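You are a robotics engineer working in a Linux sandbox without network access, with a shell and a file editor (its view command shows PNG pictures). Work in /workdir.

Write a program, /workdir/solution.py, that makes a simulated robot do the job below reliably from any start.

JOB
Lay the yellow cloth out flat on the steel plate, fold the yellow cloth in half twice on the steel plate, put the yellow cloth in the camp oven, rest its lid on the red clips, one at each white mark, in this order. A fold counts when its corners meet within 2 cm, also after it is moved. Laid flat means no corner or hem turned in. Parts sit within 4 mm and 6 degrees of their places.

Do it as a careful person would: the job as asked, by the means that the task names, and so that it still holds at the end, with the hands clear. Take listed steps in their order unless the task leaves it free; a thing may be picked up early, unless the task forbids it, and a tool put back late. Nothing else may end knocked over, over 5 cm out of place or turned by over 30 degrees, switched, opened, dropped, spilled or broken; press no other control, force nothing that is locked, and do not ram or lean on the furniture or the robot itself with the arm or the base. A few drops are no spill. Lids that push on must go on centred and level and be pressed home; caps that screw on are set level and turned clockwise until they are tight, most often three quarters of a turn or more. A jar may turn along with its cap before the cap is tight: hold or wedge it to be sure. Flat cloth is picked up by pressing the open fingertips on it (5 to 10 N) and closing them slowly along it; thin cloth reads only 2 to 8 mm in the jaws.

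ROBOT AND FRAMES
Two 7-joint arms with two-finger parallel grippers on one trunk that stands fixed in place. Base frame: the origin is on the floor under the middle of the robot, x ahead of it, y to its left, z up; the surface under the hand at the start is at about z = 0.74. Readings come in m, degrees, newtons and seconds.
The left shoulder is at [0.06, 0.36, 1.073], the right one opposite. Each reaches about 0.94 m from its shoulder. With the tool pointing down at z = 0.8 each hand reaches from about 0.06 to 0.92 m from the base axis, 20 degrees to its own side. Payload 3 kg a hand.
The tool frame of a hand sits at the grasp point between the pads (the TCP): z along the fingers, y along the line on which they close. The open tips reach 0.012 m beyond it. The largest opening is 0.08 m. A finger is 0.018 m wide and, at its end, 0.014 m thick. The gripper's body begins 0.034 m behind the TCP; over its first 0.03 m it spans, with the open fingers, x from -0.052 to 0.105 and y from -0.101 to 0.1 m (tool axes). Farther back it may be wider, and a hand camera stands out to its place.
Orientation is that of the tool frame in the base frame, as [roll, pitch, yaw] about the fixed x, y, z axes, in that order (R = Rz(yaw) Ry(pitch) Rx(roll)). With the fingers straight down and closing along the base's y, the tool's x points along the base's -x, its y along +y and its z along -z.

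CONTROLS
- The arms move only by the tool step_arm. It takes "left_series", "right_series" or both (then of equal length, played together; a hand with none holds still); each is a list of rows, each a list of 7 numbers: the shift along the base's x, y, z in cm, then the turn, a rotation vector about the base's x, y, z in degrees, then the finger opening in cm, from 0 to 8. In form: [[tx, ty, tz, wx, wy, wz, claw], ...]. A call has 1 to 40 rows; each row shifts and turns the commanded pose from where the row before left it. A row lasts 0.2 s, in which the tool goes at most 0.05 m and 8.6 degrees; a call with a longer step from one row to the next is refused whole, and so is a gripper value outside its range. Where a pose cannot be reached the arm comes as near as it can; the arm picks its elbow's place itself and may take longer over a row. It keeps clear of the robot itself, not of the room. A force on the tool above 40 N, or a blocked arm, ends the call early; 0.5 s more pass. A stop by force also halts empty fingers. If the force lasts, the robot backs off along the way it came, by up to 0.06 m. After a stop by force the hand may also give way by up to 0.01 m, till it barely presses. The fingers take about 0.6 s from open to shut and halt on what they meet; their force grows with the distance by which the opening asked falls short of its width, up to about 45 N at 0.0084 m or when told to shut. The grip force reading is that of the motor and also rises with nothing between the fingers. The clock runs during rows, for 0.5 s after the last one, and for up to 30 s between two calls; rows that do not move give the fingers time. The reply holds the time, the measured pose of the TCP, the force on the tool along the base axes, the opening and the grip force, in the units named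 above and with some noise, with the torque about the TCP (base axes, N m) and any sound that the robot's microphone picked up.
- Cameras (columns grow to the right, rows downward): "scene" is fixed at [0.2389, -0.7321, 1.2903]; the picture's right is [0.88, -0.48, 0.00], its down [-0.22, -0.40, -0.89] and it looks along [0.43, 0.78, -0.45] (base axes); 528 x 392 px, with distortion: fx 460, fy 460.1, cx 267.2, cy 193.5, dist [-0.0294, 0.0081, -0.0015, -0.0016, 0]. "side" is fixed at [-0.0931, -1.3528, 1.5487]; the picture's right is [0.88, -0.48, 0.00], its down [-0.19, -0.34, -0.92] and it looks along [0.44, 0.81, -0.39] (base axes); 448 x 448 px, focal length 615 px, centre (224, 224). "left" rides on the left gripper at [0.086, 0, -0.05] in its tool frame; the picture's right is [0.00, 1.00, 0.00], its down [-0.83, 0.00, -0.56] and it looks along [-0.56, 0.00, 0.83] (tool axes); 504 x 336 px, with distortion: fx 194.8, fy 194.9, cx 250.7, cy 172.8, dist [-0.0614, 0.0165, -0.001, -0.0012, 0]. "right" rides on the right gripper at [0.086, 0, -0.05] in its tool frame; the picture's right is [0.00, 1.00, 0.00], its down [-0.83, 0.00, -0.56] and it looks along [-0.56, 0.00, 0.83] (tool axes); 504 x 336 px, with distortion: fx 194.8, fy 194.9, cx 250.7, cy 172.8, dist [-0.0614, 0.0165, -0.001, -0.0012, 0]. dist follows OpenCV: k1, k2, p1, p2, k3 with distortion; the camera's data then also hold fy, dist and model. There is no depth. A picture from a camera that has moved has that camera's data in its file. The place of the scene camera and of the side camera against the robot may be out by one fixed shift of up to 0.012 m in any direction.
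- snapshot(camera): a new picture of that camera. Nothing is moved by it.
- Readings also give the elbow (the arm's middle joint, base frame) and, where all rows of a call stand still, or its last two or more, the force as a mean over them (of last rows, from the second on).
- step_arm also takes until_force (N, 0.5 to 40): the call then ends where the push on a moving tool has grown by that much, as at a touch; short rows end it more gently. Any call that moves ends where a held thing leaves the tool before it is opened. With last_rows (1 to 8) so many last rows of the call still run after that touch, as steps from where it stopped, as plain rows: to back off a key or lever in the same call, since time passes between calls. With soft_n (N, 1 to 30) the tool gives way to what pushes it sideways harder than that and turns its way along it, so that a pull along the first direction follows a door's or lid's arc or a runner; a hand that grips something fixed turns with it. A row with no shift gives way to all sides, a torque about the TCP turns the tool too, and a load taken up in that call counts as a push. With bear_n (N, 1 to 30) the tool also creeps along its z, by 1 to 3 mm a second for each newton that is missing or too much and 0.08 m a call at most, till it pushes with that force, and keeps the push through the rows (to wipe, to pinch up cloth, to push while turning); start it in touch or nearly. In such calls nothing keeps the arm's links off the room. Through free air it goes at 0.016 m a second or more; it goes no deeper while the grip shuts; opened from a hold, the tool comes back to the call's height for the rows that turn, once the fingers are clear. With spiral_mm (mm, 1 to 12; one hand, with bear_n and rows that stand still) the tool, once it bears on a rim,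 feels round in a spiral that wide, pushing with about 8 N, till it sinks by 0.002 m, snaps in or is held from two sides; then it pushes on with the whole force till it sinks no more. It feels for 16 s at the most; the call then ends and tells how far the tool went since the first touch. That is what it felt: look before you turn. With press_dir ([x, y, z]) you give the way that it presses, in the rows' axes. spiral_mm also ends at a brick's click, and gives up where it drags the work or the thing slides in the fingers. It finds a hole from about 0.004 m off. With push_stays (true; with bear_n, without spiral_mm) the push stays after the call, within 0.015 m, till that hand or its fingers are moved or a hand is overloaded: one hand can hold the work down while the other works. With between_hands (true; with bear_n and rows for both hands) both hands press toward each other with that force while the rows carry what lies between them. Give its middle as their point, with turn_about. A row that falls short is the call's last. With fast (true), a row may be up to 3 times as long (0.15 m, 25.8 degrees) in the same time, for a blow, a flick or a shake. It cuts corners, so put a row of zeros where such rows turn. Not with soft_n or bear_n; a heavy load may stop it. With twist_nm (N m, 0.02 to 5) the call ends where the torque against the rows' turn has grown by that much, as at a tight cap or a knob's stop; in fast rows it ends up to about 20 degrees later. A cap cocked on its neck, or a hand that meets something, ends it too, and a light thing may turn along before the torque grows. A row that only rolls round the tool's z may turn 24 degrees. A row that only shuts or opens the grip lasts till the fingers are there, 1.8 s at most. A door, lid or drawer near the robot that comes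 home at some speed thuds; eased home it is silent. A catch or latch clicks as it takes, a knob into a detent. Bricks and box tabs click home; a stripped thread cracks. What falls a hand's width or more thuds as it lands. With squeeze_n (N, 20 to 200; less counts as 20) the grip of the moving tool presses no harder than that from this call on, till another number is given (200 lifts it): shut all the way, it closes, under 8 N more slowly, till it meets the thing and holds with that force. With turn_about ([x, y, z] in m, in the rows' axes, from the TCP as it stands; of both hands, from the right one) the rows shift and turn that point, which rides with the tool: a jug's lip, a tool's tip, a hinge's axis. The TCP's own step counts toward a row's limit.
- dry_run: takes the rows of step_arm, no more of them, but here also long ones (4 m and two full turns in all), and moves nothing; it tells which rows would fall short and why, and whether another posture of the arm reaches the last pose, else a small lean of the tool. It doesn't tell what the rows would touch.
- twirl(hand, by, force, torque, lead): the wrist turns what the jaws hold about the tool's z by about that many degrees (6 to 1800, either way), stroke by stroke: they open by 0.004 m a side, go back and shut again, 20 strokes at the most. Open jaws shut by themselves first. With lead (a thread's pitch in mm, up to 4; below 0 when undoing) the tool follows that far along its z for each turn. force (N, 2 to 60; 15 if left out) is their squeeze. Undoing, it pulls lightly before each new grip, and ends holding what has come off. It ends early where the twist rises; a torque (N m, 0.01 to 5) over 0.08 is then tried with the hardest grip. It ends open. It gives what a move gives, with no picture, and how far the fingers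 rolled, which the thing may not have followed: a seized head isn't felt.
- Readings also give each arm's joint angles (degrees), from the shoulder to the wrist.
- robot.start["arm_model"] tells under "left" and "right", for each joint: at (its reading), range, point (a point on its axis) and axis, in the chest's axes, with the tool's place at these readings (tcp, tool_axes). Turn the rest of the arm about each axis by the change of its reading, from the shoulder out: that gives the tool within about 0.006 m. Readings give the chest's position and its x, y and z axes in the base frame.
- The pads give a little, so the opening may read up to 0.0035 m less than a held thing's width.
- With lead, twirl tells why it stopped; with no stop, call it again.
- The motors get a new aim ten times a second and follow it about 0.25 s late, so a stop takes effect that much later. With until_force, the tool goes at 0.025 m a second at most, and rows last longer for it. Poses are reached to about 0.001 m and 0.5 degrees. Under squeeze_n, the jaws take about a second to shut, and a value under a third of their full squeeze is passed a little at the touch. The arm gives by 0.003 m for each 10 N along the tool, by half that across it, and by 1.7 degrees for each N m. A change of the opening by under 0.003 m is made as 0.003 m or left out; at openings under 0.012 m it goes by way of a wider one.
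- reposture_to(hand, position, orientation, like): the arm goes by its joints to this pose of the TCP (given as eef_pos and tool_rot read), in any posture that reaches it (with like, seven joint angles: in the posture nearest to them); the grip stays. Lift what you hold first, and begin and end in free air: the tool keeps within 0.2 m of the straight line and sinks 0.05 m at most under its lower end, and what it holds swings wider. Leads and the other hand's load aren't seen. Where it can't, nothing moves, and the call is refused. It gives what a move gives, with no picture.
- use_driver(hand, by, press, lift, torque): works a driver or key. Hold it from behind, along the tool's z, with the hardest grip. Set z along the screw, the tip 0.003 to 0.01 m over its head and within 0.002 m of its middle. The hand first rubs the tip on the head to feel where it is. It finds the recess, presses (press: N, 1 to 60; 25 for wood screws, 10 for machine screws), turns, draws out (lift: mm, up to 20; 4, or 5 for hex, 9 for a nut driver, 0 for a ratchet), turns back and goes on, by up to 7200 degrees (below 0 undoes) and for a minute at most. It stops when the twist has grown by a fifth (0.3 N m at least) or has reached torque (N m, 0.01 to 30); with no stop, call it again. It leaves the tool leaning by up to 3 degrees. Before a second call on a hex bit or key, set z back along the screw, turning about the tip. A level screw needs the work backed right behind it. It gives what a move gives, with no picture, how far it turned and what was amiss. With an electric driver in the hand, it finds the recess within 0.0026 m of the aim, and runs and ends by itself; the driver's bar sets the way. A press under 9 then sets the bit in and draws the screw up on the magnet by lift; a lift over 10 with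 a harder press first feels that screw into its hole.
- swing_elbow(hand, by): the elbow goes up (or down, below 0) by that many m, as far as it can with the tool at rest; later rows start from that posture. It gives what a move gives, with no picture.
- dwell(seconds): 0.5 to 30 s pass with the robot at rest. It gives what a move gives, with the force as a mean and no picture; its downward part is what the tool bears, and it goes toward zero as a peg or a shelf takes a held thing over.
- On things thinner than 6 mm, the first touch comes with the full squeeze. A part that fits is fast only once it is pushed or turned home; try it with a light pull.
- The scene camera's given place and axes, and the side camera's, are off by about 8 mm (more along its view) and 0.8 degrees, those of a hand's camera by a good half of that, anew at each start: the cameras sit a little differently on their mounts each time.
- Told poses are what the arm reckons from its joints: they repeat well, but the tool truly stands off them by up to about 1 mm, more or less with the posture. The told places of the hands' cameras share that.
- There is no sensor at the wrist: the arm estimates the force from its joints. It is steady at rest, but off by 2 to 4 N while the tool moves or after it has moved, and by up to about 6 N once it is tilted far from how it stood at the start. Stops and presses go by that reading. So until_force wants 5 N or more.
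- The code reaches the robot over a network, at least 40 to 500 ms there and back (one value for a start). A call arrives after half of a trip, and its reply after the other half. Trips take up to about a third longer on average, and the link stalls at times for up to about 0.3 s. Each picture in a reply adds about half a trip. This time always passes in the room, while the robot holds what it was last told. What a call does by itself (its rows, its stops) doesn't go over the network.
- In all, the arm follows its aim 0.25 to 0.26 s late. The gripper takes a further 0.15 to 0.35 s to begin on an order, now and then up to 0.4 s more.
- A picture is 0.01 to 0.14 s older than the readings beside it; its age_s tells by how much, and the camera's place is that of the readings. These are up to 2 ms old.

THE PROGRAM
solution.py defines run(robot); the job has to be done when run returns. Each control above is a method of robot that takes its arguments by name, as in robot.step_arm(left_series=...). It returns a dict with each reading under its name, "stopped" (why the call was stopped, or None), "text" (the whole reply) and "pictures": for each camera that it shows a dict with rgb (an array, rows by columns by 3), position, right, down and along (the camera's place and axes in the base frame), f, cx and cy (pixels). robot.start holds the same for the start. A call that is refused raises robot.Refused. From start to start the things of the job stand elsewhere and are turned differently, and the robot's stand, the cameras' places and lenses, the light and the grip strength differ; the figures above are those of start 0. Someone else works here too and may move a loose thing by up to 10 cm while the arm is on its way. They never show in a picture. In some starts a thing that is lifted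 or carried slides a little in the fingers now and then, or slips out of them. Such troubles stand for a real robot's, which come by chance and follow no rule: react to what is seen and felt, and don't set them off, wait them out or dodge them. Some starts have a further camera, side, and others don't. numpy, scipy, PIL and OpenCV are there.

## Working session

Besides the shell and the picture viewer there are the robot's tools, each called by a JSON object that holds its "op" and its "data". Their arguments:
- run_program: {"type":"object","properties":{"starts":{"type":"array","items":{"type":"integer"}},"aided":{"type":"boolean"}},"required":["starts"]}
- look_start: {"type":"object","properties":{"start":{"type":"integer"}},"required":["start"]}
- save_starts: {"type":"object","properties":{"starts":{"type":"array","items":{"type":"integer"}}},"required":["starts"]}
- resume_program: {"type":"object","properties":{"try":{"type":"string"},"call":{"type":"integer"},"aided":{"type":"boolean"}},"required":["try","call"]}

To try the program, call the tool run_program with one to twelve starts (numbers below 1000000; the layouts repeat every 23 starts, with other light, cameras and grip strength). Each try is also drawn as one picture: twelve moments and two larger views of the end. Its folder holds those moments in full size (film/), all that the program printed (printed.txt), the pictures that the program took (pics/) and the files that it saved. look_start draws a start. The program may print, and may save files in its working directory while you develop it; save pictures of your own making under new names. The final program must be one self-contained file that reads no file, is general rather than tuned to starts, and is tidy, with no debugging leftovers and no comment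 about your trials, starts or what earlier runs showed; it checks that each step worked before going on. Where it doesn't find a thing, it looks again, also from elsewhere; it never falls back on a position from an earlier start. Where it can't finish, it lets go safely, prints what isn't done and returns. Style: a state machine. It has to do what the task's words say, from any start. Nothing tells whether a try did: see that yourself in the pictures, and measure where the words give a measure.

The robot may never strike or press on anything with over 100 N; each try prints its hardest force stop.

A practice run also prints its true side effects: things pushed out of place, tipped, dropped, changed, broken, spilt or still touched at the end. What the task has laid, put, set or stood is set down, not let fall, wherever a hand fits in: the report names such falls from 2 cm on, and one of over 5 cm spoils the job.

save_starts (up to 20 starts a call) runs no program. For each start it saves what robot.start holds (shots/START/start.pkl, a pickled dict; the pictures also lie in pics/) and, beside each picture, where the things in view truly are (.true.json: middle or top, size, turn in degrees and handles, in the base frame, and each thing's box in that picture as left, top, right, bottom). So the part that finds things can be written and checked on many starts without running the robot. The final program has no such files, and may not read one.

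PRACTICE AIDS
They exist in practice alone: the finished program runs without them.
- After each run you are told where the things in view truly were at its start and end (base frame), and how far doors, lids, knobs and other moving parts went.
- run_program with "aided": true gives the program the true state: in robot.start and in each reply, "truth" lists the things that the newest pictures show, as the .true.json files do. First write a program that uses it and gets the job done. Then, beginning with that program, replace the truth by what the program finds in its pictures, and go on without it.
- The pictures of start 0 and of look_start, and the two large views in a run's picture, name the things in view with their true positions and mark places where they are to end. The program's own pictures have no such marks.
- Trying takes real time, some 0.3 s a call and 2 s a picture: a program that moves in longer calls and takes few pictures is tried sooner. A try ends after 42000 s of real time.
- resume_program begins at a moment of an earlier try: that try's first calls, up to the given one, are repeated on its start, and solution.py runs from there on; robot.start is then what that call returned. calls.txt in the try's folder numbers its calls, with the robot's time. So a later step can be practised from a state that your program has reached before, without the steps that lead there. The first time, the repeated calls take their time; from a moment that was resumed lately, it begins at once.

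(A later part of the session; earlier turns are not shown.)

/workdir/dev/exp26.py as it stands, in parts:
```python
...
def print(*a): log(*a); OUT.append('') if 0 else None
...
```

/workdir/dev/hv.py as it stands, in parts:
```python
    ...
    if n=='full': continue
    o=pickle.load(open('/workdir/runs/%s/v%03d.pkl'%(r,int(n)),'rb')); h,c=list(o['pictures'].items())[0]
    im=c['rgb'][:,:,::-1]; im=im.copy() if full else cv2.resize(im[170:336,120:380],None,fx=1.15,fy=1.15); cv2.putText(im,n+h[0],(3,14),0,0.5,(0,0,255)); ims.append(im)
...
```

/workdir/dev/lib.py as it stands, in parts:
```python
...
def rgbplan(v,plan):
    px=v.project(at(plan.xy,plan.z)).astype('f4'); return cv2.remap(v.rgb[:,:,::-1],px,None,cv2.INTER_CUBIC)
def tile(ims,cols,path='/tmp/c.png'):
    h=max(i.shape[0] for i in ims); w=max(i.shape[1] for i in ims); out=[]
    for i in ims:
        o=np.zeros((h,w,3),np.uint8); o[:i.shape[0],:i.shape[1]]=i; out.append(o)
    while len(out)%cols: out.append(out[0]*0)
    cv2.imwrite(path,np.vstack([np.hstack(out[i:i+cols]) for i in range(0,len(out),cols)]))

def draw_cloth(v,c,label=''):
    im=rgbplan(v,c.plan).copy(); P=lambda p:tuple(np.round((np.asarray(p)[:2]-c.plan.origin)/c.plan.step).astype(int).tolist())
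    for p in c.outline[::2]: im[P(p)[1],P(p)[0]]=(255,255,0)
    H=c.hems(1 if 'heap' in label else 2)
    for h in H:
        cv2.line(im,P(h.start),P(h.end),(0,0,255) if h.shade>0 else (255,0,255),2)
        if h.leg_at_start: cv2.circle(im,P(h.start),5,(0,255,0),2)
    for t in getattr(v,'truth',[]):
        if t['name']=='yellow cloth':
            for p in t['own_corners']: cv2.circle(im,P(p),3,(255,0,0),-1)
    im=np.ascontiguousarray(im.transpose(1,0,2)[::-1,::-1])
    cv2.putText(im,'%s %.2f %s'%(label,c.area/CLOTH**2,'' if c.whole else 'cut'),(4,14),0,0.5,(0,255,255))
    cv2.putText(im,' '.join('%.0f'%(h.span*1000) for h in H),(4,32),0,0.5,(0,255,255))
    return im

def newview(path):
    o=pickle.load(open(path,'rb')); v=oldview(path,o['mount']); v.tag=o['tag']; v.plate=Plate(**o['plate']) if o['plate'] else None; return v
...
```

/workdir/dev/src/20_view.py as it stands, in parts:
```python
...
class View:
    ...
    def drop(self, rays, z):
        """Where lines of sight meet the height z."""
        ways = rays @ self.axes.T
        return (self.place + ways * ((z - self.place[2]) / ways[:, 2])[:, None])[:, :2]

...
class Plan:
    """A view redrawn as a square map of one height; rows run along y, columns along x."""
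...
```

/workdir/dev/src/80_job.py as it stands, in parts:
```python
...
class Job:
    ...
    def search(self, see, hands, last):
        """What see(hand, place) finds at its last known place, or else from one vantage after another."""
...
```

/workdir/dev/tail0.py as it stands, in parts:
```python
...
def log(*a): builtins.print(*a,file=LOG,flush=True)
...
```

```bash
cd /workdir/dev; cat src/40_cloth.py; grep -E "^look|ears|Box" ../runs/144_start312/log.txt | sed -n 45,100p | cut -c1-230
```

```text
# ---------------------------------------------------------------- the cloth

CLOTH = 0.273                   # side of the square cloth
CHECK = CLOTH / 10              # period of its gingham
GRIP_DEPTH = 0.026              # how far inside a hem the TCP is set down for a pinch
BLUR = 0.003                    # how far the outline seen lies outside the true one
CLOSEST = 0.086                 # least spacing of the two hands


@dataclass
class Hem:
    """A straight piece of hem that lies open; the cloth is on the left of the way from start to end."""
    start: np.ndarray
    end: np.ndarray
    shade: int                  # 1 where the outermost stripe is yellow, -1 where it is white
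    leg_at_start: float = 0.0   # length of the hem that it meets in a corner, if any
    leg_at_end: float = 0.0

    @property
    def span(self):
        return length(self.end - self.start)

    @property
    def along(self):
        return (self.end - self.start) / self.span

    @property
    def inward(self):
        return np.array([-self.along[1], self.along[0]])


@dataclass
class Grips:
    """Two pinch points on one hem, the left one first when the hem faces the robot."""
    points: list
    margins: np.ndarray         # from each to the end of what is seen of the hem
    corners: np.ndarray         # whether that end is a corner of the cloth
    worth: float                # their spacing, less what had to be given up in safe distance

    @property
    def yaw(self):
        return heading(self.points[0] - self.points[1]) - 90

    @property
    def spacing(self):
        return length(self.points[0] - self.points[1])

    @property
    def middle(self):
        return (self.points[0] + self.points[1]) / 2

    @property
    def whole(self):
        return self.spacing + self.margins.sum() > CLOTH - 0.012

    def moved(self, pivot, shift, turn):
        points = [pivot + shift + spin(UP, turn)[:2, :2] @ (point - pivot) for point in self.points]
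        return Grips(points, self.margins, self.corners, self.worth)

    def overhang(self, spacing):
        """How far the middle of the whole hem lies to the left of the middle between the hands."""
        hidden = CLOTH - spacing - self.margins.sum()
        return (self.margins[0] - self.margins[1] + hidden * (int(self.corners[1]) - int(self.corners[0]))) / 2


@dataclass
class Box:
    """The rectangle that the outline follows; sides and corners count from the far one, leftward."""
    centre: np.ndarray
    yaw: float
    size: np.ndarray            # along yaw and across it
    side_gaps: np.ndarray       # how far the outline strays from each side
    corner_gaps: np.ndarray     # how far it keeps from each corner

    def fits(self, long, short, play, corner_play):
        """Whether the outline is a rectangle with these sides."""
        return (np.abs(np.sort(self.size) - (short, long)).max() < 0.012
                and (self.side_gaps < play).all() and (self.corner_gaps < corner_play).all())

    def diagonal(self, k):
        """The way out over a corner."""
        return unit(self.yaw + 45 + 90 * k)

    def corner(self, k):
        signs = np.array([(1, 1), (-1, 1), (-1, -1), (1, -1)][k])
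        return self.centre + (signs * self.size / 2) @ np.array([unit(self.yaw), unit(self.yaw + 90)])


class Cloth:
    """The cloth as one view shows it: its outline and the hems along that outline."""

    def __init__(self, view, centre, reach, plate, z=None):
        self.plan = Plan(view, centre, reach, (z or plate.z) + 0.001, 0.001)
        colours = cv2.GaussianBlur(self.plan.colours, (0, 0), 0.8)
        self.warm = np.nan_to_num(colours[..., WARM])
        not_red = colours[..., GREEN] > -0.3
        yellow = cv2.morphologyEx(np.uint8((self.warm > 0.78) & not_red), cv2.MORPH_OPEN, disc(1))
        on_table = plate.local(self.plan.xy)[..., 0] > plate.brink + 0.007
        mask = np.uint8((self.warm > 0.1) & not_red & on_table) & cv2.dilate(yellow, disc(25))
        mask = cv2.morphologyEx(cv2.morphologyEx(mask, cv2.MORPH_OPEN, disc(2)), cv2.MORPH_CLOSE, disc(10))
        labels, _ = ndimage.label(mask)
        counts = np.bincount(labels[yellow > 0], minlength=2)[1:]
        if counts.max() < 600:
            raise Unseen('the cloth is not in sight')
        self.mask = ndimage.binary_fill_holes(labels == 1 + np.argmax(counts))
        blind = np.pad(np.isnan(colours[..., WARM]), 1, constant_values=True)
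        self.whole = not (cv2.dilate(np.uint8(blind), disc(3))[1:-1, 1:-1] & self.mask).any()
        self.overhangs = plate.local(self.plan.xy[self.mask])[:, 0].min() < plate.brink + 0.009
        self.area = self.mask.sum() * self.plan.step ** 2
        self.centre = self.plan.xy[self.mask].mean(0)
        contour = max(cv2.findContours(np.uint8(self.mask), cv2.RETR_EXTERNAL, cv2.CHAIN_APPROX_NONE)[0], key=len)
        self.outline = self.plan.points(contour[::1 if cv2.contourArea(contour, oriented=True) > 0 else -1, 0])

    def box(self):
        (x, y), size, yaw = cv2.minAreaRect(np.float32(1000 * self.outline))
        size = np.array(size[::1 if abs(wrap(yaw, 180)) <= 45 else -1]) / 1000
        centre, yaw = np.array([x, y]) / 1000, wrap(yaw, 90)
        for _ in range(3):
            offsets, slopes, gaps = [], [], []
            for k in range(4):
                out, along = ((self.outline - centre) @ unit(yaw + 90 * (k + j)) for j in (0, 1))
                side = (out > 0) & (np.abs(along) < size[1 - k % 2] / 2 - 0.022)
                if side.sum() < 10:
                    return Box(centre, yaw, size, np.ones(4), np.ones(4))
                out, along = out[side], along[side]
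                offsets.append(np.percentile(out, 65))
                gaps.append(np.abs(out - offsets[-1]).max())
                slopes.append((np.polyfit(along, out, 1)[0], np.ptp(along) ** 2 / (np.std(out) + 0.001)))
            offsets, slopes = np.array(offsets), np.array(slopes)
            centre = centre + (offsets[:2] - offsets[2:]) / 2 @ np.array([unit(yaw), unit(yaw + 90)])
            size = offsets[:2] + offsets[2:]
            yaw -= np.degrees(np.average(slopes[:, 0], weights=slopes[:, 1]))
        box = Box(centre, yaw, size - 2 * BLUR, np.array(gaps), None)
        box.corner_gaps = np.array([0 if self.covers(box.corner(k)) else np.linalg.norm(self.outline - box.corner(k), axis=1).min()
                                    for k in range(4)])
        return box

    def _straight_stretches(self):
        """Evenly spaced points along each nearly straight stretch of the outline, and the way inward from it."""
        smooth = np.float32(1000 * ndimage.gaussian_filter1d(self.outline, 2.5, axis=0, mode='wrap'))
        bends = sorted(np.argmin(np.abs(smooth - p).sum(1)) for p in cv2.approxPolyDP(smooth, 3.5, True))
        for first, last in zip(bends, bends[1:] + [bends[0] + len(smooth)]):
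            points = np.take(self.outline, np.arange(first, last + 1), axis=0, mode='wrap')
            if length(points[-1] - points[0]) > 0.02:
                middle, along = fit_line(points)
                along *= np.sign(along @ (points[-1] - points[0]))
                inward = np.array([-along[1], along[0]])
                ticks = np.arange((points[0] - middle) @ along, (points[-1] - middle) @ along, 0.001)
                bow = np.polyfit((points - middle) @ along, (points - middle) @ inward, 2 if len(ticks) > 80 else 1)
                yield middle + ticks[:, None] * along + np.polyval(bow, ticks)[:, None] * inward, inward

    def hems(self, checks=2):
        """Hems, in order round the outline: behind them so many checks run parallel, beginning with a whole stripe."""
        depths = 0.004 + np.arange(27 * checks) * CHECK / 27
        pieces = []
        for line, inward in self._straight_stretches():
            warm = self.plan.read(self.warm, line[:, None] + depths[:, None] * inward)
            waves = (warm * np.exp(-2j * np.pi * (depths / CHECK - 0.25))).reshape(-1, checks, 27).mean(2)
            waves = ndimage.uniform_filter1d(waves, 27, axis=0, mode='reflect')
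            runs = []
            for shade, blur in ((1, 0.0026), (-1, 0.0013)):
                depth = blur - np.angle(shade * waves * np.exp(2j * np.pi * blur / CHECK)) * CHECK / (2 * np.pi)
                good = ((np.abs(depth - blur) < 0.0033) & (np.abs(waves) > 0.06)).all(1)
                for run, in ndimage.find_objects(ndimage.label(good)[0]):
                    if run.stop - run.start >= 18:
                        ends = line[[run.start, run.stop - 1]] + depth[run, 0].mean() * inward
                        runs.append((run.start, Hem(ends[0], ends[1], shade)))
            pieces += [hem for _, hem in sorted(runs, key=lambda run: run[0])]
        return join_hems(pieces)

    def covers(self, point):
        return self.plan.read(self.mask, np.array([point]))[0] > 0.5

    def single_grips(self):
        """Pinch points for one hand, each with the way inward: near corners first, then on hems, then on the bare outline."""
        def worth(hem):
            leg = max(hem.leg_at_start, hem.leg_at_end)
            return hem.span + 0.2 * (leg > 0) + 0.5 * leg

        for hem in sorted(self.hems(1), key=worth, reverse=True):
            along = 0.04 if hem.leg_at_start else hem.span - 0.04 if hem.leg_at_end else hem.span / 2
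            yield hem.start + along * hem.along + GRIP_DEPTH * hem.inward, hem.inward
        for point in self.outline[::len(self.outline) // 6]:
            inward = unit(heading(self.centre - point))
            yield point + GRIP_DEPTH * inward, inward

    def hem_grips(self):
        """For each hem, pleated or not, that is open far enough: where two hands can pinch one layer of it."""
        hems = self.hems()
        for k, first in enumerate(hems):
            last = None
            for hem in hems[k:] + hems[:k]:
                if last and not (hem.shade == last.shade and length(hem.start - last.end) < 0.07
                                 and abs(wrap(heading(hem.along) - heading(first.along))) < 30):
                    break
                last = hem
                span, legs = length(last.end - first.start), np.array([first.leg_at_start, last.leg_at_end])
                corners = (legs > 0.06) & ((legs == legs.max()) | (span > CLOTH - 0.02))
                ends = ((first.start, first.along, first.inward), (last.end, -last.along, last.inward))
                wanted, least = np.array([(0.04, 0.033) if corner else
                                          (0.016, 0.012) if self.covers(end - 0.025 * along + 0.012 * inward) else
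                                          (0.032, 0.025) for corner, (end, along, inward) in zip(corners, ends)]).T
                share = max(0.0, (CLOSEST + wanted.sum() - span) / (wanted - least).sum())
                if share <= 1:
                    margins = wanted + share * (least - wanted)
                    points = [end + m * along + GRIP_DEPTH * inward for m, (end, along, inward) in zip(margins, ends)]
                    yield Grips(points, margins, corners, span - wanted.sum())


def join_hems(hems):
    """Join pieces that are in line with each other, and mark the corners where two hems meet."""
    def meeting(a, b):
        return length(b.start - a.end), wrap(heading(b.along) - heading(a.along))

    k = 0
    while len(hems) > 1 and k < len(hems):
        a, b = hems[k - 1], hems[k]
        gap, turn = meeting(a, b)
        if gap < 0.035 and abs(turn) < 16 and a.shade == b.shade and abs((b.start - a.end) @ a.inward) < 0.007:
            a.end = b.end
            del hems[k]
        else:
            k += 1
    for a, b in zip(hems, hems[1:] + hems[:1]):
        gap, turn = meeting(a, b)
        if gap < 0.045 and abs(turn - 90) < 18:
            a.end = b.start = crossing(a.start, a.along, b.start, b.along)
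            a.leg_at_end, b.leg_at_start = b.span, a.span
    return [hem for hem in hems if hem.span > 0.025]


look 31 inspect left 537.8 (726 22 750)(729 66 752)(831 242 754)(813 231 750) 0.35 0.774
Box(centre=array([0.77854801, 0.11364873]), yaw=np.float64(-15.360049932947652), size=array([0.10183391, 0.27791356]), side_gaps=array([0.02225546, 0.00431347, 0.01375224, 0.02321849]), corner_gaps=array([0.0128622 , 0.00144745, 0
look 32 inspect left 572.1 (734 22 753)(735 67 750)(832 240 755)(813 228 750) 0.36 0.775
Box(centre=array([0.77997481, 0.1128686 ]), yaw=np.float64(-13.547519014656803), size=array([0.1043392 , 0.27593998]), side_gaps=array([0.02272254, 0.00469539, 0.00606386, 0.02336362]), corner_gaps=array([0.01230511, 0.00329704, 0
look 33 inspect left 613.6 (578 132 742)(614 130 745)(867 80 767)(806 102 749) 0.51 0.767
Box(centre=array([0.74144855, 0.13986852]), yaw=np.float64(-21.319835469433116), size=array([0.28797809, 0.14956822]), side_gaps=array([0.06132032, 0.00651951, 0.00981834, 0.05471105]), corner_gaps=array([0.00526099, 0.01017876, 0
look 34 inspect left 654.7 (627 107 741)(877 157 741)(672 79 743)(530 229 722) 0.51 0.763
Box(centre=array([0.69529677, 0.14930692]), yaw=np.float64(-11.237245280404917), size=array([0.28752454, 0.14607319]), side_gaps=array([0.10299497, 0.00904121, 0.04677806, 0.0674146 ]), corner_gaps=array([0.        , 0.        , 0
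look 35 inspect left 678.0 (623 161 741)(852 45 741)(638 112 742)(623 323 741) 0.51 0.763
Box(centre=array([0.72143255, 0.16587643]), yaw=np.float64(-21.577897268623907), size=array([0.26259915, 0.17523779]), side_gaps=array([0.13429654, 0.08787039, 0.13336433, 0.0931209 ]), corner_gaps=array([0.08807708, 0.        , 0
look 36 inspect left 700.8 (644 107 741)(890 58 741)(673 64 742)(599 263 741) 0.5 0.763
Box(centre=array([0.73121707, 0.14018699]), yaw=np.float64(-2.474032157289661), size=array([0.25059118, 0.17770061]), side_gaps=array([0.1278301 , 0.08995744, 0.12771509, 0.09279138]), corner_gaps=array([0.08790334, 0.        , 0.
look 37 inspect left 742.3 (825 47 743)(587 4 747)(597 227 741)(816 207 755) 0.79 0.774
look 38 inspect left 748.1 (825 47 743)(587 4 747)(597 227 741)(816 207 755) 0.79 0.774
Box(centre=array([0.71167573, 0.09850261]), yaw=np.float64(-3.294366383108995), size=array([0.24817175, 0.24384641]), side_gaps=array([0.00812489, 0.00273243, 0.00474211, 0.02069694]), corner_gaps=array([0.        , 0.00418176, 0.
look 39 inspect left 788.1 (851 -31 750)(592 -22 760)(582 239 749)(853 242 742) 0.97 0.76
look 40 inspect left 793.5 (851 -31 750)(592 -22 760)(582 239 749)(853 242 742) 0.97 0.76
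Box(centre=array([0.72038179, 0.10576384]), yaw=np.float64(0.18229517682357294), size=array([0.26935412, 0.27623104]), side_gaps=array([0.00174291, 0.00288857, 0.00435505, 0.00464636]), corner_gaps=array([0.        , 0.00091204, 0
look 41 inspect left 817.6 (891 -23 750)(634 -11 760)(624 250 746)(897 250 743) 0.98 0.76
Box(centre=array([0.76109803, 0.11483065]), yaw=np.float64(-0.08827772454305709), size=array([0.27102952, 0.27607706]), side_gaps=array([0.00295613, 0.00529148, 0.00439936, 0.00217477]), corner_gaps=array([0.        , 0.00251252, 
look 42 check_corners left 819.3 (891 -23 750)(634 -11 760)(624 250 746)(897 250 743) 0.98 0.76
look 43 check_corners left 821.8 (891 -23 750)(634 -11 760)(624 250 746)(897 250 743) 0.98 0.76
ears (1 3 8 10) gaps (0 3 7 0) true z (2 5 19 9) d (3 6 24 11)
look 44 inspect left 859.6 (851 2 748)(589 13 760)(581 275 747)(853 274 743) 0.97 0.76
Box(centre=array([0.71789785, 0.13928967]), yaw=np.float64(-0.3768876945519313), size=array([0.2695066 , 0.27630637]), side_gaps=array([0.00149904, 0.00293068, 0.0036896 , 0.00338169]), corner_gaps=array([0.        , 0.        , 0
look 45 inspect left 883.1 (887 -20 749)(625 -11 760)(613 250 746)(883 254 743) 0.99 0.76
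Box(centre=array([0.7510521 , 0.11708504]), yaw=np.float64(0.8396680752269474), size=array([0.27086812, 0.27752347]), side_gaps=array([0.00205011, 0.00456108, 0.00440156, 0.0026416 ]), corner_gaps=array([0.        , 0.00377395, 0.
look 46 check_corners left 884.9 (887 -20 749)(625 -11 760)(613 250 746)(883 254 743) 0.99 0.76
look 47 check_corners left 887.2 (887 -20 749)(625 -11 760)(613 250 746)(883 254 743) 0.99 0.76
ears (1 4 10 8) gaps (0 4 6 0) true z (2 5 19 8) d (5 6 24 8)
look 48 inspect left 907.2 (887 -20 749)(617 -22 753)(613 250 746)(883 254 743) 0.99 0.753
Box(centre=array([0.75090739, 0.11642103]), yaw=np.float64(0.9730488253051472), size=array([0.27115509, 0.27784662]), side_gaps=array([0.00231877, 0.00382544, 0.00422613, 0.00176532]), corner_gaps=array([0.        , 0.00358562, 0.
look 49 check_corners left 908.9 (887 -20 749)(617 -22 753)(613 250 746)(883 254 743) 0.99 0.753
look 50 check_corners left 911.2 (887 -20 749)(617 -22 753)(613 250 746)(883 254 743) 0.99 0.753
ears (1 4 11 8) gaps (0 4 0 0) true z (2 5 12 8) d (4 6 12 8)
look 51 inspect left 955.0 (584 20 741)(588 -11 750)(589 265 744)(597 269 741) 0.48 0.767
Box(centre=array([0.65505218, 0.12736767]), yaw=np.float64(-1.0072038806596288), size=array([0.13667418, 0.27719779]), side_gaps=array([0.00670259, 0.00542057, 0.00276476, 0.00483686]), corner_gaps=array([0.00500766, 0.0021248 , 0
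look 52 inspect left 980.4 (615 166 741)(585 161 750)(860 174 744)(864 166 741) 0.49 0.767
Box(centre=array([0.72721112, 0.1020144 ]), yaw=np.float64(1.902625191547959), size=array([0.27935382, 0.1381199 ]), side_gaps=array([0.00369557, 0.00310376, 0.00654433, 0.00555578]), corner_gaps=array([0.00117417, 0.00158955, 0.0
look 53 offer_end left 1004.3 (560 170 741)(528 166 749)(802 167 744)(806 159 741) 0.49 0.767
look 54 inspect left 1042.7 (556 171 741)(520 165 747)(796 170 745)(804 158 741) 0.49 0.768
Box(centre=array([0.67919994, 0.10204176]), yaw=np.float64(-0.33104954246953805), size=array([0.24502419, 0.13855668]), side_gaps=array([0.00568523, 0.00323945, 0.00037154, 0.00458812]), corner_gaps=array([0.00297687, 0.        , 
look 55 inspect left 1066.0 (603 170 741)(568 163 749)(844 170 745)(852 158 741) 0.5 0.767
Box(centre=array([0.70975546, 0.10130011]), yaw=np.float64(-0.06878090293581421), size=array([0.2799942 , 0.13901711]), side_gaps=array([0.00392127, 0.00412106, 0.0060731 , 0.00584778]), corner_gaps=array([0.00206394, 0.00321326, 
look 56 offer_end left 1087.9 (561 169 741)(525 162 746)(800 168 745)(808 157 741) 0.5 0.768
look 57 inspect left 1124.8 (557 169 741)(520 162 745)(797 166 745)(805 155 741) 0.5 0.768
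Box(centre=array([0.6792416 , 0.09935995]), yaw=np.float64(-0.5016650656830361), size=array([0.24519725, 0.13838043]), side_gaps=array([0.00565378, 0.00305974, 0.00056153, 0.0044917 ]), corner_gaps=array([0.00238715, 0.        , 0
look 58 inspect left 1148.5 (605 171 741)(569 165 749)(845 165 745)(853 154 741) 0.5 0.768
Box(centre=array([0.70995738, 0.10023136]), yaw=np.float64(-1.4600986228820403), size=array([0.28017754, 0.13918392]), side_gaps=array([0.00403364, 0.00378756, 0.00513162, 0.00432312]), corner_gaps=array([0.00110211, 0.00360728, 0
look 59 offer_end left 1170.9 (561 169 741)(524 163 743)(800 169 745)(808 157 741) 0.5 0.768
look 60 inspect left 1207.1 (558 169 741)(518 161 741)(795 169 744)(805 155 741) 0.51 0.77
Box(centre=array([0.67977553, 0.09985667]), yaw=np.float64(0.08309225699426862), size=array([0.24604414, 0.13807955]), side_gaps=array([6.09307640e-03, 2.21342990e-03, 9.30826762e-05, 4.81997707e-03]), corner_gaps=array([0.0039339
look 61 inspect left 1230.8 (607 170 741)(569 162 749)(845 169 745)(855 155 741) 0.51 0.77
Box(centre=array([0.71076686, 0.10051312]), yaw=np.float64(-0.2852686765949777), size=array([0.28213216, 0.13889204]), side_gaps=array([0.00287422, 0.00380449, 0.00632686, 0.00430652]), corner_gaps=array([0.00343666, 0.00298646, 0
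look 62 offer_end left 1253.2 (564 170 741)(524 162 742)(799 171 745)(809 157 741) 0.5 0.77
look 63 inspect left 1290.6 (558 169 741)(518 161 741)(795 172 745)(806 157 741) 0.5 0.77
```

```bash
cd /workdir/dev; grep -H '^OUT' ../runs/1[0-4]?_start*/log.txt | python3 -c "
import sys,re
for l in sys.stdin:
    r=re.search(r'runs/(\S+?)/',l).group(1); last=None
    for m in re.finditer(r'F2\[(\d+)\]\d\.\d/\d\.\d:(\d+)\+(\d+)((?:\([^)]*\))*)( \S+)?',l):
        print(int(m.group(2))+int(m.group(3)),m.group(1),m.group(2),m.group(3),m.group(4),r,m.group(5) if m.group(5)==' R' else '')
" | sort -n | tail -48
```

```text
276 17 137 139 (-2 -5)(-2 -4)(1 -6) 144_start306 
276 18 137 139 (-4 -7)(-6 -6)(-6 -7) 144_start315 
277 9 137 140 (0 -4)(-1 -2)(0 -1) 134_start203 
278 10 138 140 (4 -2)(-3 -5)(3 0) 144_start308 
278 13 138 140 (0 2)(0 -1)(9 5) 144_start309 
278 23 139 139 (-6 -4)(-2 -23)(-1 -3) 144_start307 
278 6 138 140 (-4 -4)(1 -5)(-1 -1) 144_start314 
279 12 139 140 (-4 -3)(-6 -9)(-5 -4) 144_start311 
279 12 140 139  124_start0 
279 16 138 141 (-3 -8)(-2 -5)(2 -5) 134_start201 
279 17 139 140  124_start11 
279 18 140 139  124_start1 
279 6 139 140 (-5 -3)(-2 -5)(-3 -3) 134_start202 
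280 8 139 141 (-1 0)(-2 -7)(-2 -2) 134_start205 
280 9 140 140 (-4 -4)(-6 -7)(-4 -5) 134_start208 
281 10 140 141 (-5 -4)(-6 -8)(-7 -5) 134_start204 
281 12 140 141 (-4 -4)(-7 -10)(-8 -5) 134_start206 
281 12 140 141 (-6 -6)(-8 -8)(-8 -1) 134_start209 
281 12 140 141 (-7 -6)(-7 -9)(-9 -3) 134_start211 
281 13 140 141 (-6 -3)(-7 -8)(-8 -2) 134_start200 
281 14 140 141 (0 -3)(-5 -13)(-4 -5) 134_start207 
281 16 139 142 (-6 -5)(-7 -14)(-9 -7) 134_start210 
281 17 141 140  124_start3 
281 18 141 140  124_start10 
281 20 142 139  124_start9 
281 21 142 139  124_start2 
281 32 141 140  124_start7 
281 7 141 140 (-6 -3)(-3 -3)(-2 0) 144_start310 
282 12 141 141 (-6 -8)(-9 -7)(-9 -2) 144_start313 
282 9 140 142  124_start8 
283 20 144 139  124_start3 
283 26 141 142  124_start6 
284 12 143 141 (-4 -5)(-7 -9)(-8 -4) 144_start304 
284 12 144 140  124_start0 
284 14 142 142 (-4 -4)(-3 -1)(-2 -9) 144_start305 
284 22 143 141  124_start9 
286 14 143 143 (-8 -11)(-4 -5)(-9 -5) 144_start312  R
286 18 143 143 (-12 -14)(-4 -2)(-9 -3) 144_start305  R
286 20 145 141  124_start7 
286 25 146 140  124_start4 
286 33 147 139  124_start2 
286 36 139 147  124_start4 
287 17 144 143 (-4 -6)(-3 -2)(0 8) 144_start305  R
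287 30 146 141  124_start5 
290 22 148 142  124_start6 
290 33 147 143  124_start0 
291 38 150 141  124_start8 
294 37 150 144  124_start10 
```

```bash
cd /workdir/dev; cat > t_cor.py <<'EOF'
import re,glob,sys,numpy as np
def f(v): return '('+' '.join('%3.0f'%x for x in v)+')'
for fn in sorted(sum([glob.glob('/workdir/runs/%s_start*/log.txt'%r) for r in sys.argv[1:]],[])):
    rows=[]
    for l in open(fn):
        m=re.match(r'look (\d+) (\w+) \w+ \S+ (\(.*\)) ',l)
        if m: rows.append((m.group(2),np.array([[float(x) for x in p.split()] for p in re.findall(r'\(([^)]*)\)',m.group(3))])))
    tags=[t for t,_ in rows]
    if 'check_stowed' not in tags: continue
    i=len(tags)-1-tags[::-1].index('check_corners'); flat=rows[i][1]
    j=len(tags)-1-tags[::-1].index('fold_again'); strip=[r for t,r in rows[:j] if t=='offer_end'][-1]; stack=rows[j+1][1]; oven=rows[-1][1]
    c=flat.mean(0); key=lambda k:(flat[k,0]>c[0],flat[k,1]>c[1]); order=sorted(range(4),key=key)  # NR NL FR FL
    D=lambda Q:np.linalg.norm(Q[:,None]-Q[None],axis=2).max()
    D2=lambda Q:np.linalg.norm(Q[:,None,:2]-Q[None,:,:2],axis=2).max()
    print(fn[14:17],fn[23:26],'flat',f(flat[order,2]-741),'strip',f(strip[order,2]-741),'stack',''.join(f(q) for q in stack[order]-np.r_[stack.mean(0)[:2],741]),'%2.0f/%2.0f'%(D(stack),D2(stack)),'oven z',f(oven[order,2]-767),'%2.0f/%2.0f'%(D(oven),D2(oven)))
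EOF
python3 t_cor.py 134 144
```

```text
134 200 flat (  0   0   0   1) strip (  1   1  -4   0) stack ( -3   1  10)(  5   3   0)( -2  -5   5)( -1   0   3) 13/11 oven z (  9   0   6   2) 11/ 9
134 201 flat (  7   0   0   0) strip ( 11   2   0   0) stack (  3  -0  15)(  1   4   0)( -1  -0   4)( -2  -4   2) 16/ 9 oven z ( 14   0   4   3) 22/19
134 202 flat (  0   7   0   0) strip ( -1   6  -4   0) stack ( -0  -0   4)(  2   3   0)(  0  -2   3)( -2  -0   1)  6/ 6 oven z (  2   0   2   0) 96/96
134 203 flat (  6   0   0   0) strip (  3   2  -2   0) stack (  0   1   9)(  0   2   0)( -1  -0   5)(  0  -2   2)  9/ 4 oven z (  9   0   7   2) 14/12
134 204 flat (  0  16   1   1) strip ( -1  15  -5   0) stack ( -2  -1   5)(  4   4   0)( -2  -4   3)( -0   0   1) 10/10 oven z (  5   0   3   1)  6/ 6
134 205 flat (  0   2   1   0) strip ( -2   3  -6   0) stack ( -1   0   5)(  1   2   0)( -1  -5   3)(  0   2   2)  8/ 7 oven z (  5   0   3   1) 11/10
134 206 flat (  0   6   1   0) strip ( -2   7  -4   0) stack ( -3  -0   4)(  5   5   0)( -2  -5   2)(  1   1   1) 12/12 oven z (  5   0   3   1)  8/ 8
134 207 flat (  0  10   0   0) strip ( -3   9  -5   0) stack ( -2   0   3)(  2   5   0)( -3  -8   3)(  2   2   2) 14/14 oven z (  4   0   3   1)  9/ 9
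134 208 flat (  0   0   0   0) strip ( -1   1  -3   0) stack ( -0  -1   5)(  4   4   0)( -2  -3   2)( -0   0   1)  9/ 9 oven z (  4   0   1   1) 11/11
134 209 flat (  0   0   0   0) strip ( -1   1  -3   0) stack ( -2   3   4)(  6   4   0)( -2  -4   3)( -0  -2   2) 12/11 oven z (  6   0   5   3) 12/11
134 210 flat (  0   0   0   1) strip ( -2   1  -3   0) stack ( -4  -0   6)(  6   6   0)( -2  -8   4)( -0   2   3) 16/16 oven z (  5   0   4   2)  8/ 7
134 211 flat (  0   1   0   0) strip ( -1   2  -3   0) stack ( -3   2   5)(  6   4   0)( -1  -4   4)( -1  -2   2) 12/11 oven z (  5   0   5   3)  9/ 9
144 304 flat (  0   4   1   0) strip ( -2   5  -6   0) stack ( -3   0   4)(  5   4   0)( -2  -4   2)(  1  -0   1) 12/11 oven z (  3   0   3   1)  5/ 5
144 305 flat (  2  15   3   3) strip (  2  20   4   1) stack ( -1   2   9)(  2   4   0)(  0  -6  10)( -2  -0   4) 14/ 9 oven z (  8   0  10   6) 11/10
144 306 flat ( 12   0   0   0) strip ( 13   2   2   0) stack (  2  -2  16)(  1   4   0)( -1  -0   6)( -1  -1   2) 17/ 6 oven z ( 16   0   4   2) 18/ 8
144 307 flat (  0   3   1   0) strip ( -3   5  -4   0) stack (  1   4   4)(  2   8   0)(  0 -16   3)( -4   4   1) 23/23 oven z (  3   0   3   2) 19/18
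144 308 flat (  1   8   0   4) strip (  1   7   0   0) stack (  2   2   8)( -1   2   0)( -4  -3   8)(  3  -0   5) 10/ 8 oven z ( 10   0  13   7) 20/17
144 309 flat (  0   9   1   0) strip ( -1   8  -5   0) stack (  7   4   8)( -2  -2   0)( -2  -2   3)( -2   0   2) 13/11 oven z (  5   0   3   2) 14/13
144 310 flat (  0   0   5   0) strip ( -4   1  -6   0) stack (  1   2   5)(  3   2   0)( -0  -2   3)( -3  -2   2)  7/ 7 oven z (  5   0   3   2) 10/10
144 311 flat (  0   0   0   0) strip (  0   2  -2   0) stack ( -1   0   5)(  4   4   0)( -2  -5   4)( -0   1   2) 12/11 oven z (  6   0   5   3)  7/ 5
144 313 flat (  0   2   1   0) strip ( -2   5  -6   0) stack ( -3   2   5)(  6   4   0)( -3  -3   3)(  0  -4   2) 12/11 oven z (  4   0   3   1) 11/10
144 314 flat (  0   1   1   0) strip (  0   2  -4   0) stack (  0   2   5)(  1   2   0)(  2  -2   3)( -3  -2   2)  6/ 6 oven z (  3   0   4   2) 11/11
144 315 flat (  7   2   1   0) strip (  8   3   2   0) stack ( -2  -2  15)(  4   5   0)( -2  -1   6)(  0  -2   2) 18/ 9 oven z ( 18   0   7   4) 18/ 7
```

```bash
cd /workdir/dev; grep -h "^ears" ../runs/1[34]4_start*/log.txt /dev/null | wc -l; for s in 134_start201 134_start203 134_start204 144_start305 144_start306 144_start308 144_start309 144_start315 144_start312; do echo $s; grep -E "^ears" ../runs/$s/log.txt | cut -c1-100; done; for s in 306 315 307 308; do grep -E "^look .* (check_stowed|offer) " ../runs/144_start$s/log.txt | cut -c1-40; done
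```

```text
50
134_start201
ears (-4 -3 4 1) gaps (1 1 4 15) true z (0 0 7 0) d (3 2 14 30)
ears (-6 -1 4 3) gaps (1 2 4 13) true z (0 0 7 0) d (3 2 14 27)
ears (-4 -3 2 1) gaps (1 3 8 3) true z (0 0 11 0) d (3 3 20 5)
ears (-6 -4 3 1) gaps (1 3 4 3) true z (0 0 7 0) d (3 3 11 5)
134_start203
ears (-0 -1 6 1) gaps (0 1 0 0) true z (0 0 6 0) d (3 2 7 3)
134_start204
ears (-1 13 -0 -1) gaps (0 15 1 0) true z (1 26 0 1) d (3 37 3 1)
ears (-1 14 -1 0) gaps (0 0 1 0) true z (1 16 0 1) d (2 17 2 1)
ears (-3 13 -0 -0) gaps (0 0 1 0) true z (1 16 0 1) d (2 17 2 1)
144_start305
ears (-4 15 11 6) gaps (0 4 1 0) true z (0 15 10 2) d (3 18 12 5)
ears (-0 4 6 6) gaps (0 2 0 0) true z (0 9 4 2) d (3 10 5 5)
ears (-1 11 11 7) gaps (0 3 0 2) true z (4 14 8 1) d (4 16 11 7)
ears (-1 7 8 6) gaps (0 2 0 1) true z (4 10 6 1) d (5 11 7 5)
ears (-4 6 6 10) gaps (1 17 0 0) true z (0 0 4 10) d (1 30 6 12)
ears (-3 4 6 10) gaps (1 16 0 0) true z (0 0 4 9) d (4 36 7 10)
ears (0 3 13 4) gaps (4 18 2 3) true z (3 12 6 2) d (7 37 6 6)
ears (-1 11 8 4) gaps (1 4 0 2) true z (3 15 2 3) d (6 18 3 7)
144_start306
ears (-1 1 10 1) gaps (0 1 4 0) true z (0 0 14 0) d (2 1 18 3)
ears (-1 -1 10 -1) gaps (0 2 0 0) true z (0 0 12 0) d (2 1 13 3)
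144_start308
ears (1 14 -3 1) gaps (0 2 3 0) true z (4 13 1 0) d (5 14 8 2)
ears (4 7 -1 -0) gaps (0 0 4 0) true z (4 8 1 0) d (5 8 8 2)
144_start309
ears (-3 20 0 1) gaps (0 3 5 0) true z (0 21 0 1) d (2 24 7 1)
ears (-4 9 0 3) gaps (0 0 5 0) true z (0 9 0 1) d (2 9 7 1)
144_start315
ears (-3 -0 15 3) gaps (0 3 2 0) true z (0 2 18 1) d (3 4 21 4)
ears (-0 -0 7 4) gaps (0 3 0 0) true z (0 2 7 1) d (3 4 7 4)
144_start312
ears (1 0 -1 1) gaps (0 2 0 0) true z (0 0 0 1) d (4 5 1 2)
ears (1 3 8 10) gaps (0 3 7 0) true z (2 5 19 9) d (3 6 24 11)
ears (1 4 10 8) gaps (0 4 6 0) true z (2 5 19 8) d (5 6 24 8)
ears (1 4 11 8) gaps (0 4 0 0) true z (2 5 12 8) d (4 6 12 8)
look 45 offer left 868.5 (524 166 744)(5
look 47 check_stowed right 916.1 (769 -3
look 31 offer left 521.4 (524 164 746)(5
look 33 check_stowed right 574.8 (750 -3
look 29 offer left 516.6 (528 169 743)(5
look 31 check_stowed right 569.5 (763 -3
look 49 offer left 1070.7 (522 165 746)(
look 51 check_stowed right 1121.9 (760 -
```

```bash
cd /workdir/dev; python3 - <<'EOF'
from lib import *
ims=[]
for r,n in (('144_start306',44),('144_start315',30),('144_start307',28),('144_start308',48),('144_start312',50),('144_start306',47),('144_start315',33),('144_start307',31),('144_start308',51),('144_start312',52)):
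    v=newview('/workdir/runs/%s/v%03d.pkl'%(r,n)); t=[t for t in v.truth if t['name']=='yellow cloth'][0]; Q=np.array(t['own_corners'])
    c=Q.mean(0) if n not in (50,52) else Q[1]
    plan=Plan(v,c[:2],0.06,Q[:,2].min()+0.002,0.0005); im=rgbplan(v,plan).copy()
    for q in Q:
        p=(v.drop(((q-v.place)@v.axes)[None],plan.z)[0]-plan.origin)/plan.step; cv2.circle(im,(int(p[0]),int(p[1])),2,(255,0,0),-1)
    im=np.ascontiguousarray(im.transpose(1,0,2)[::-1,::-1]); cv2.putText(im,r[-3:]+' '+v.tag,(3,14),0,0.5,(0,0,255)); ims.append(im)
tile(ims,5)
EOF
```

```text
(no output)
```

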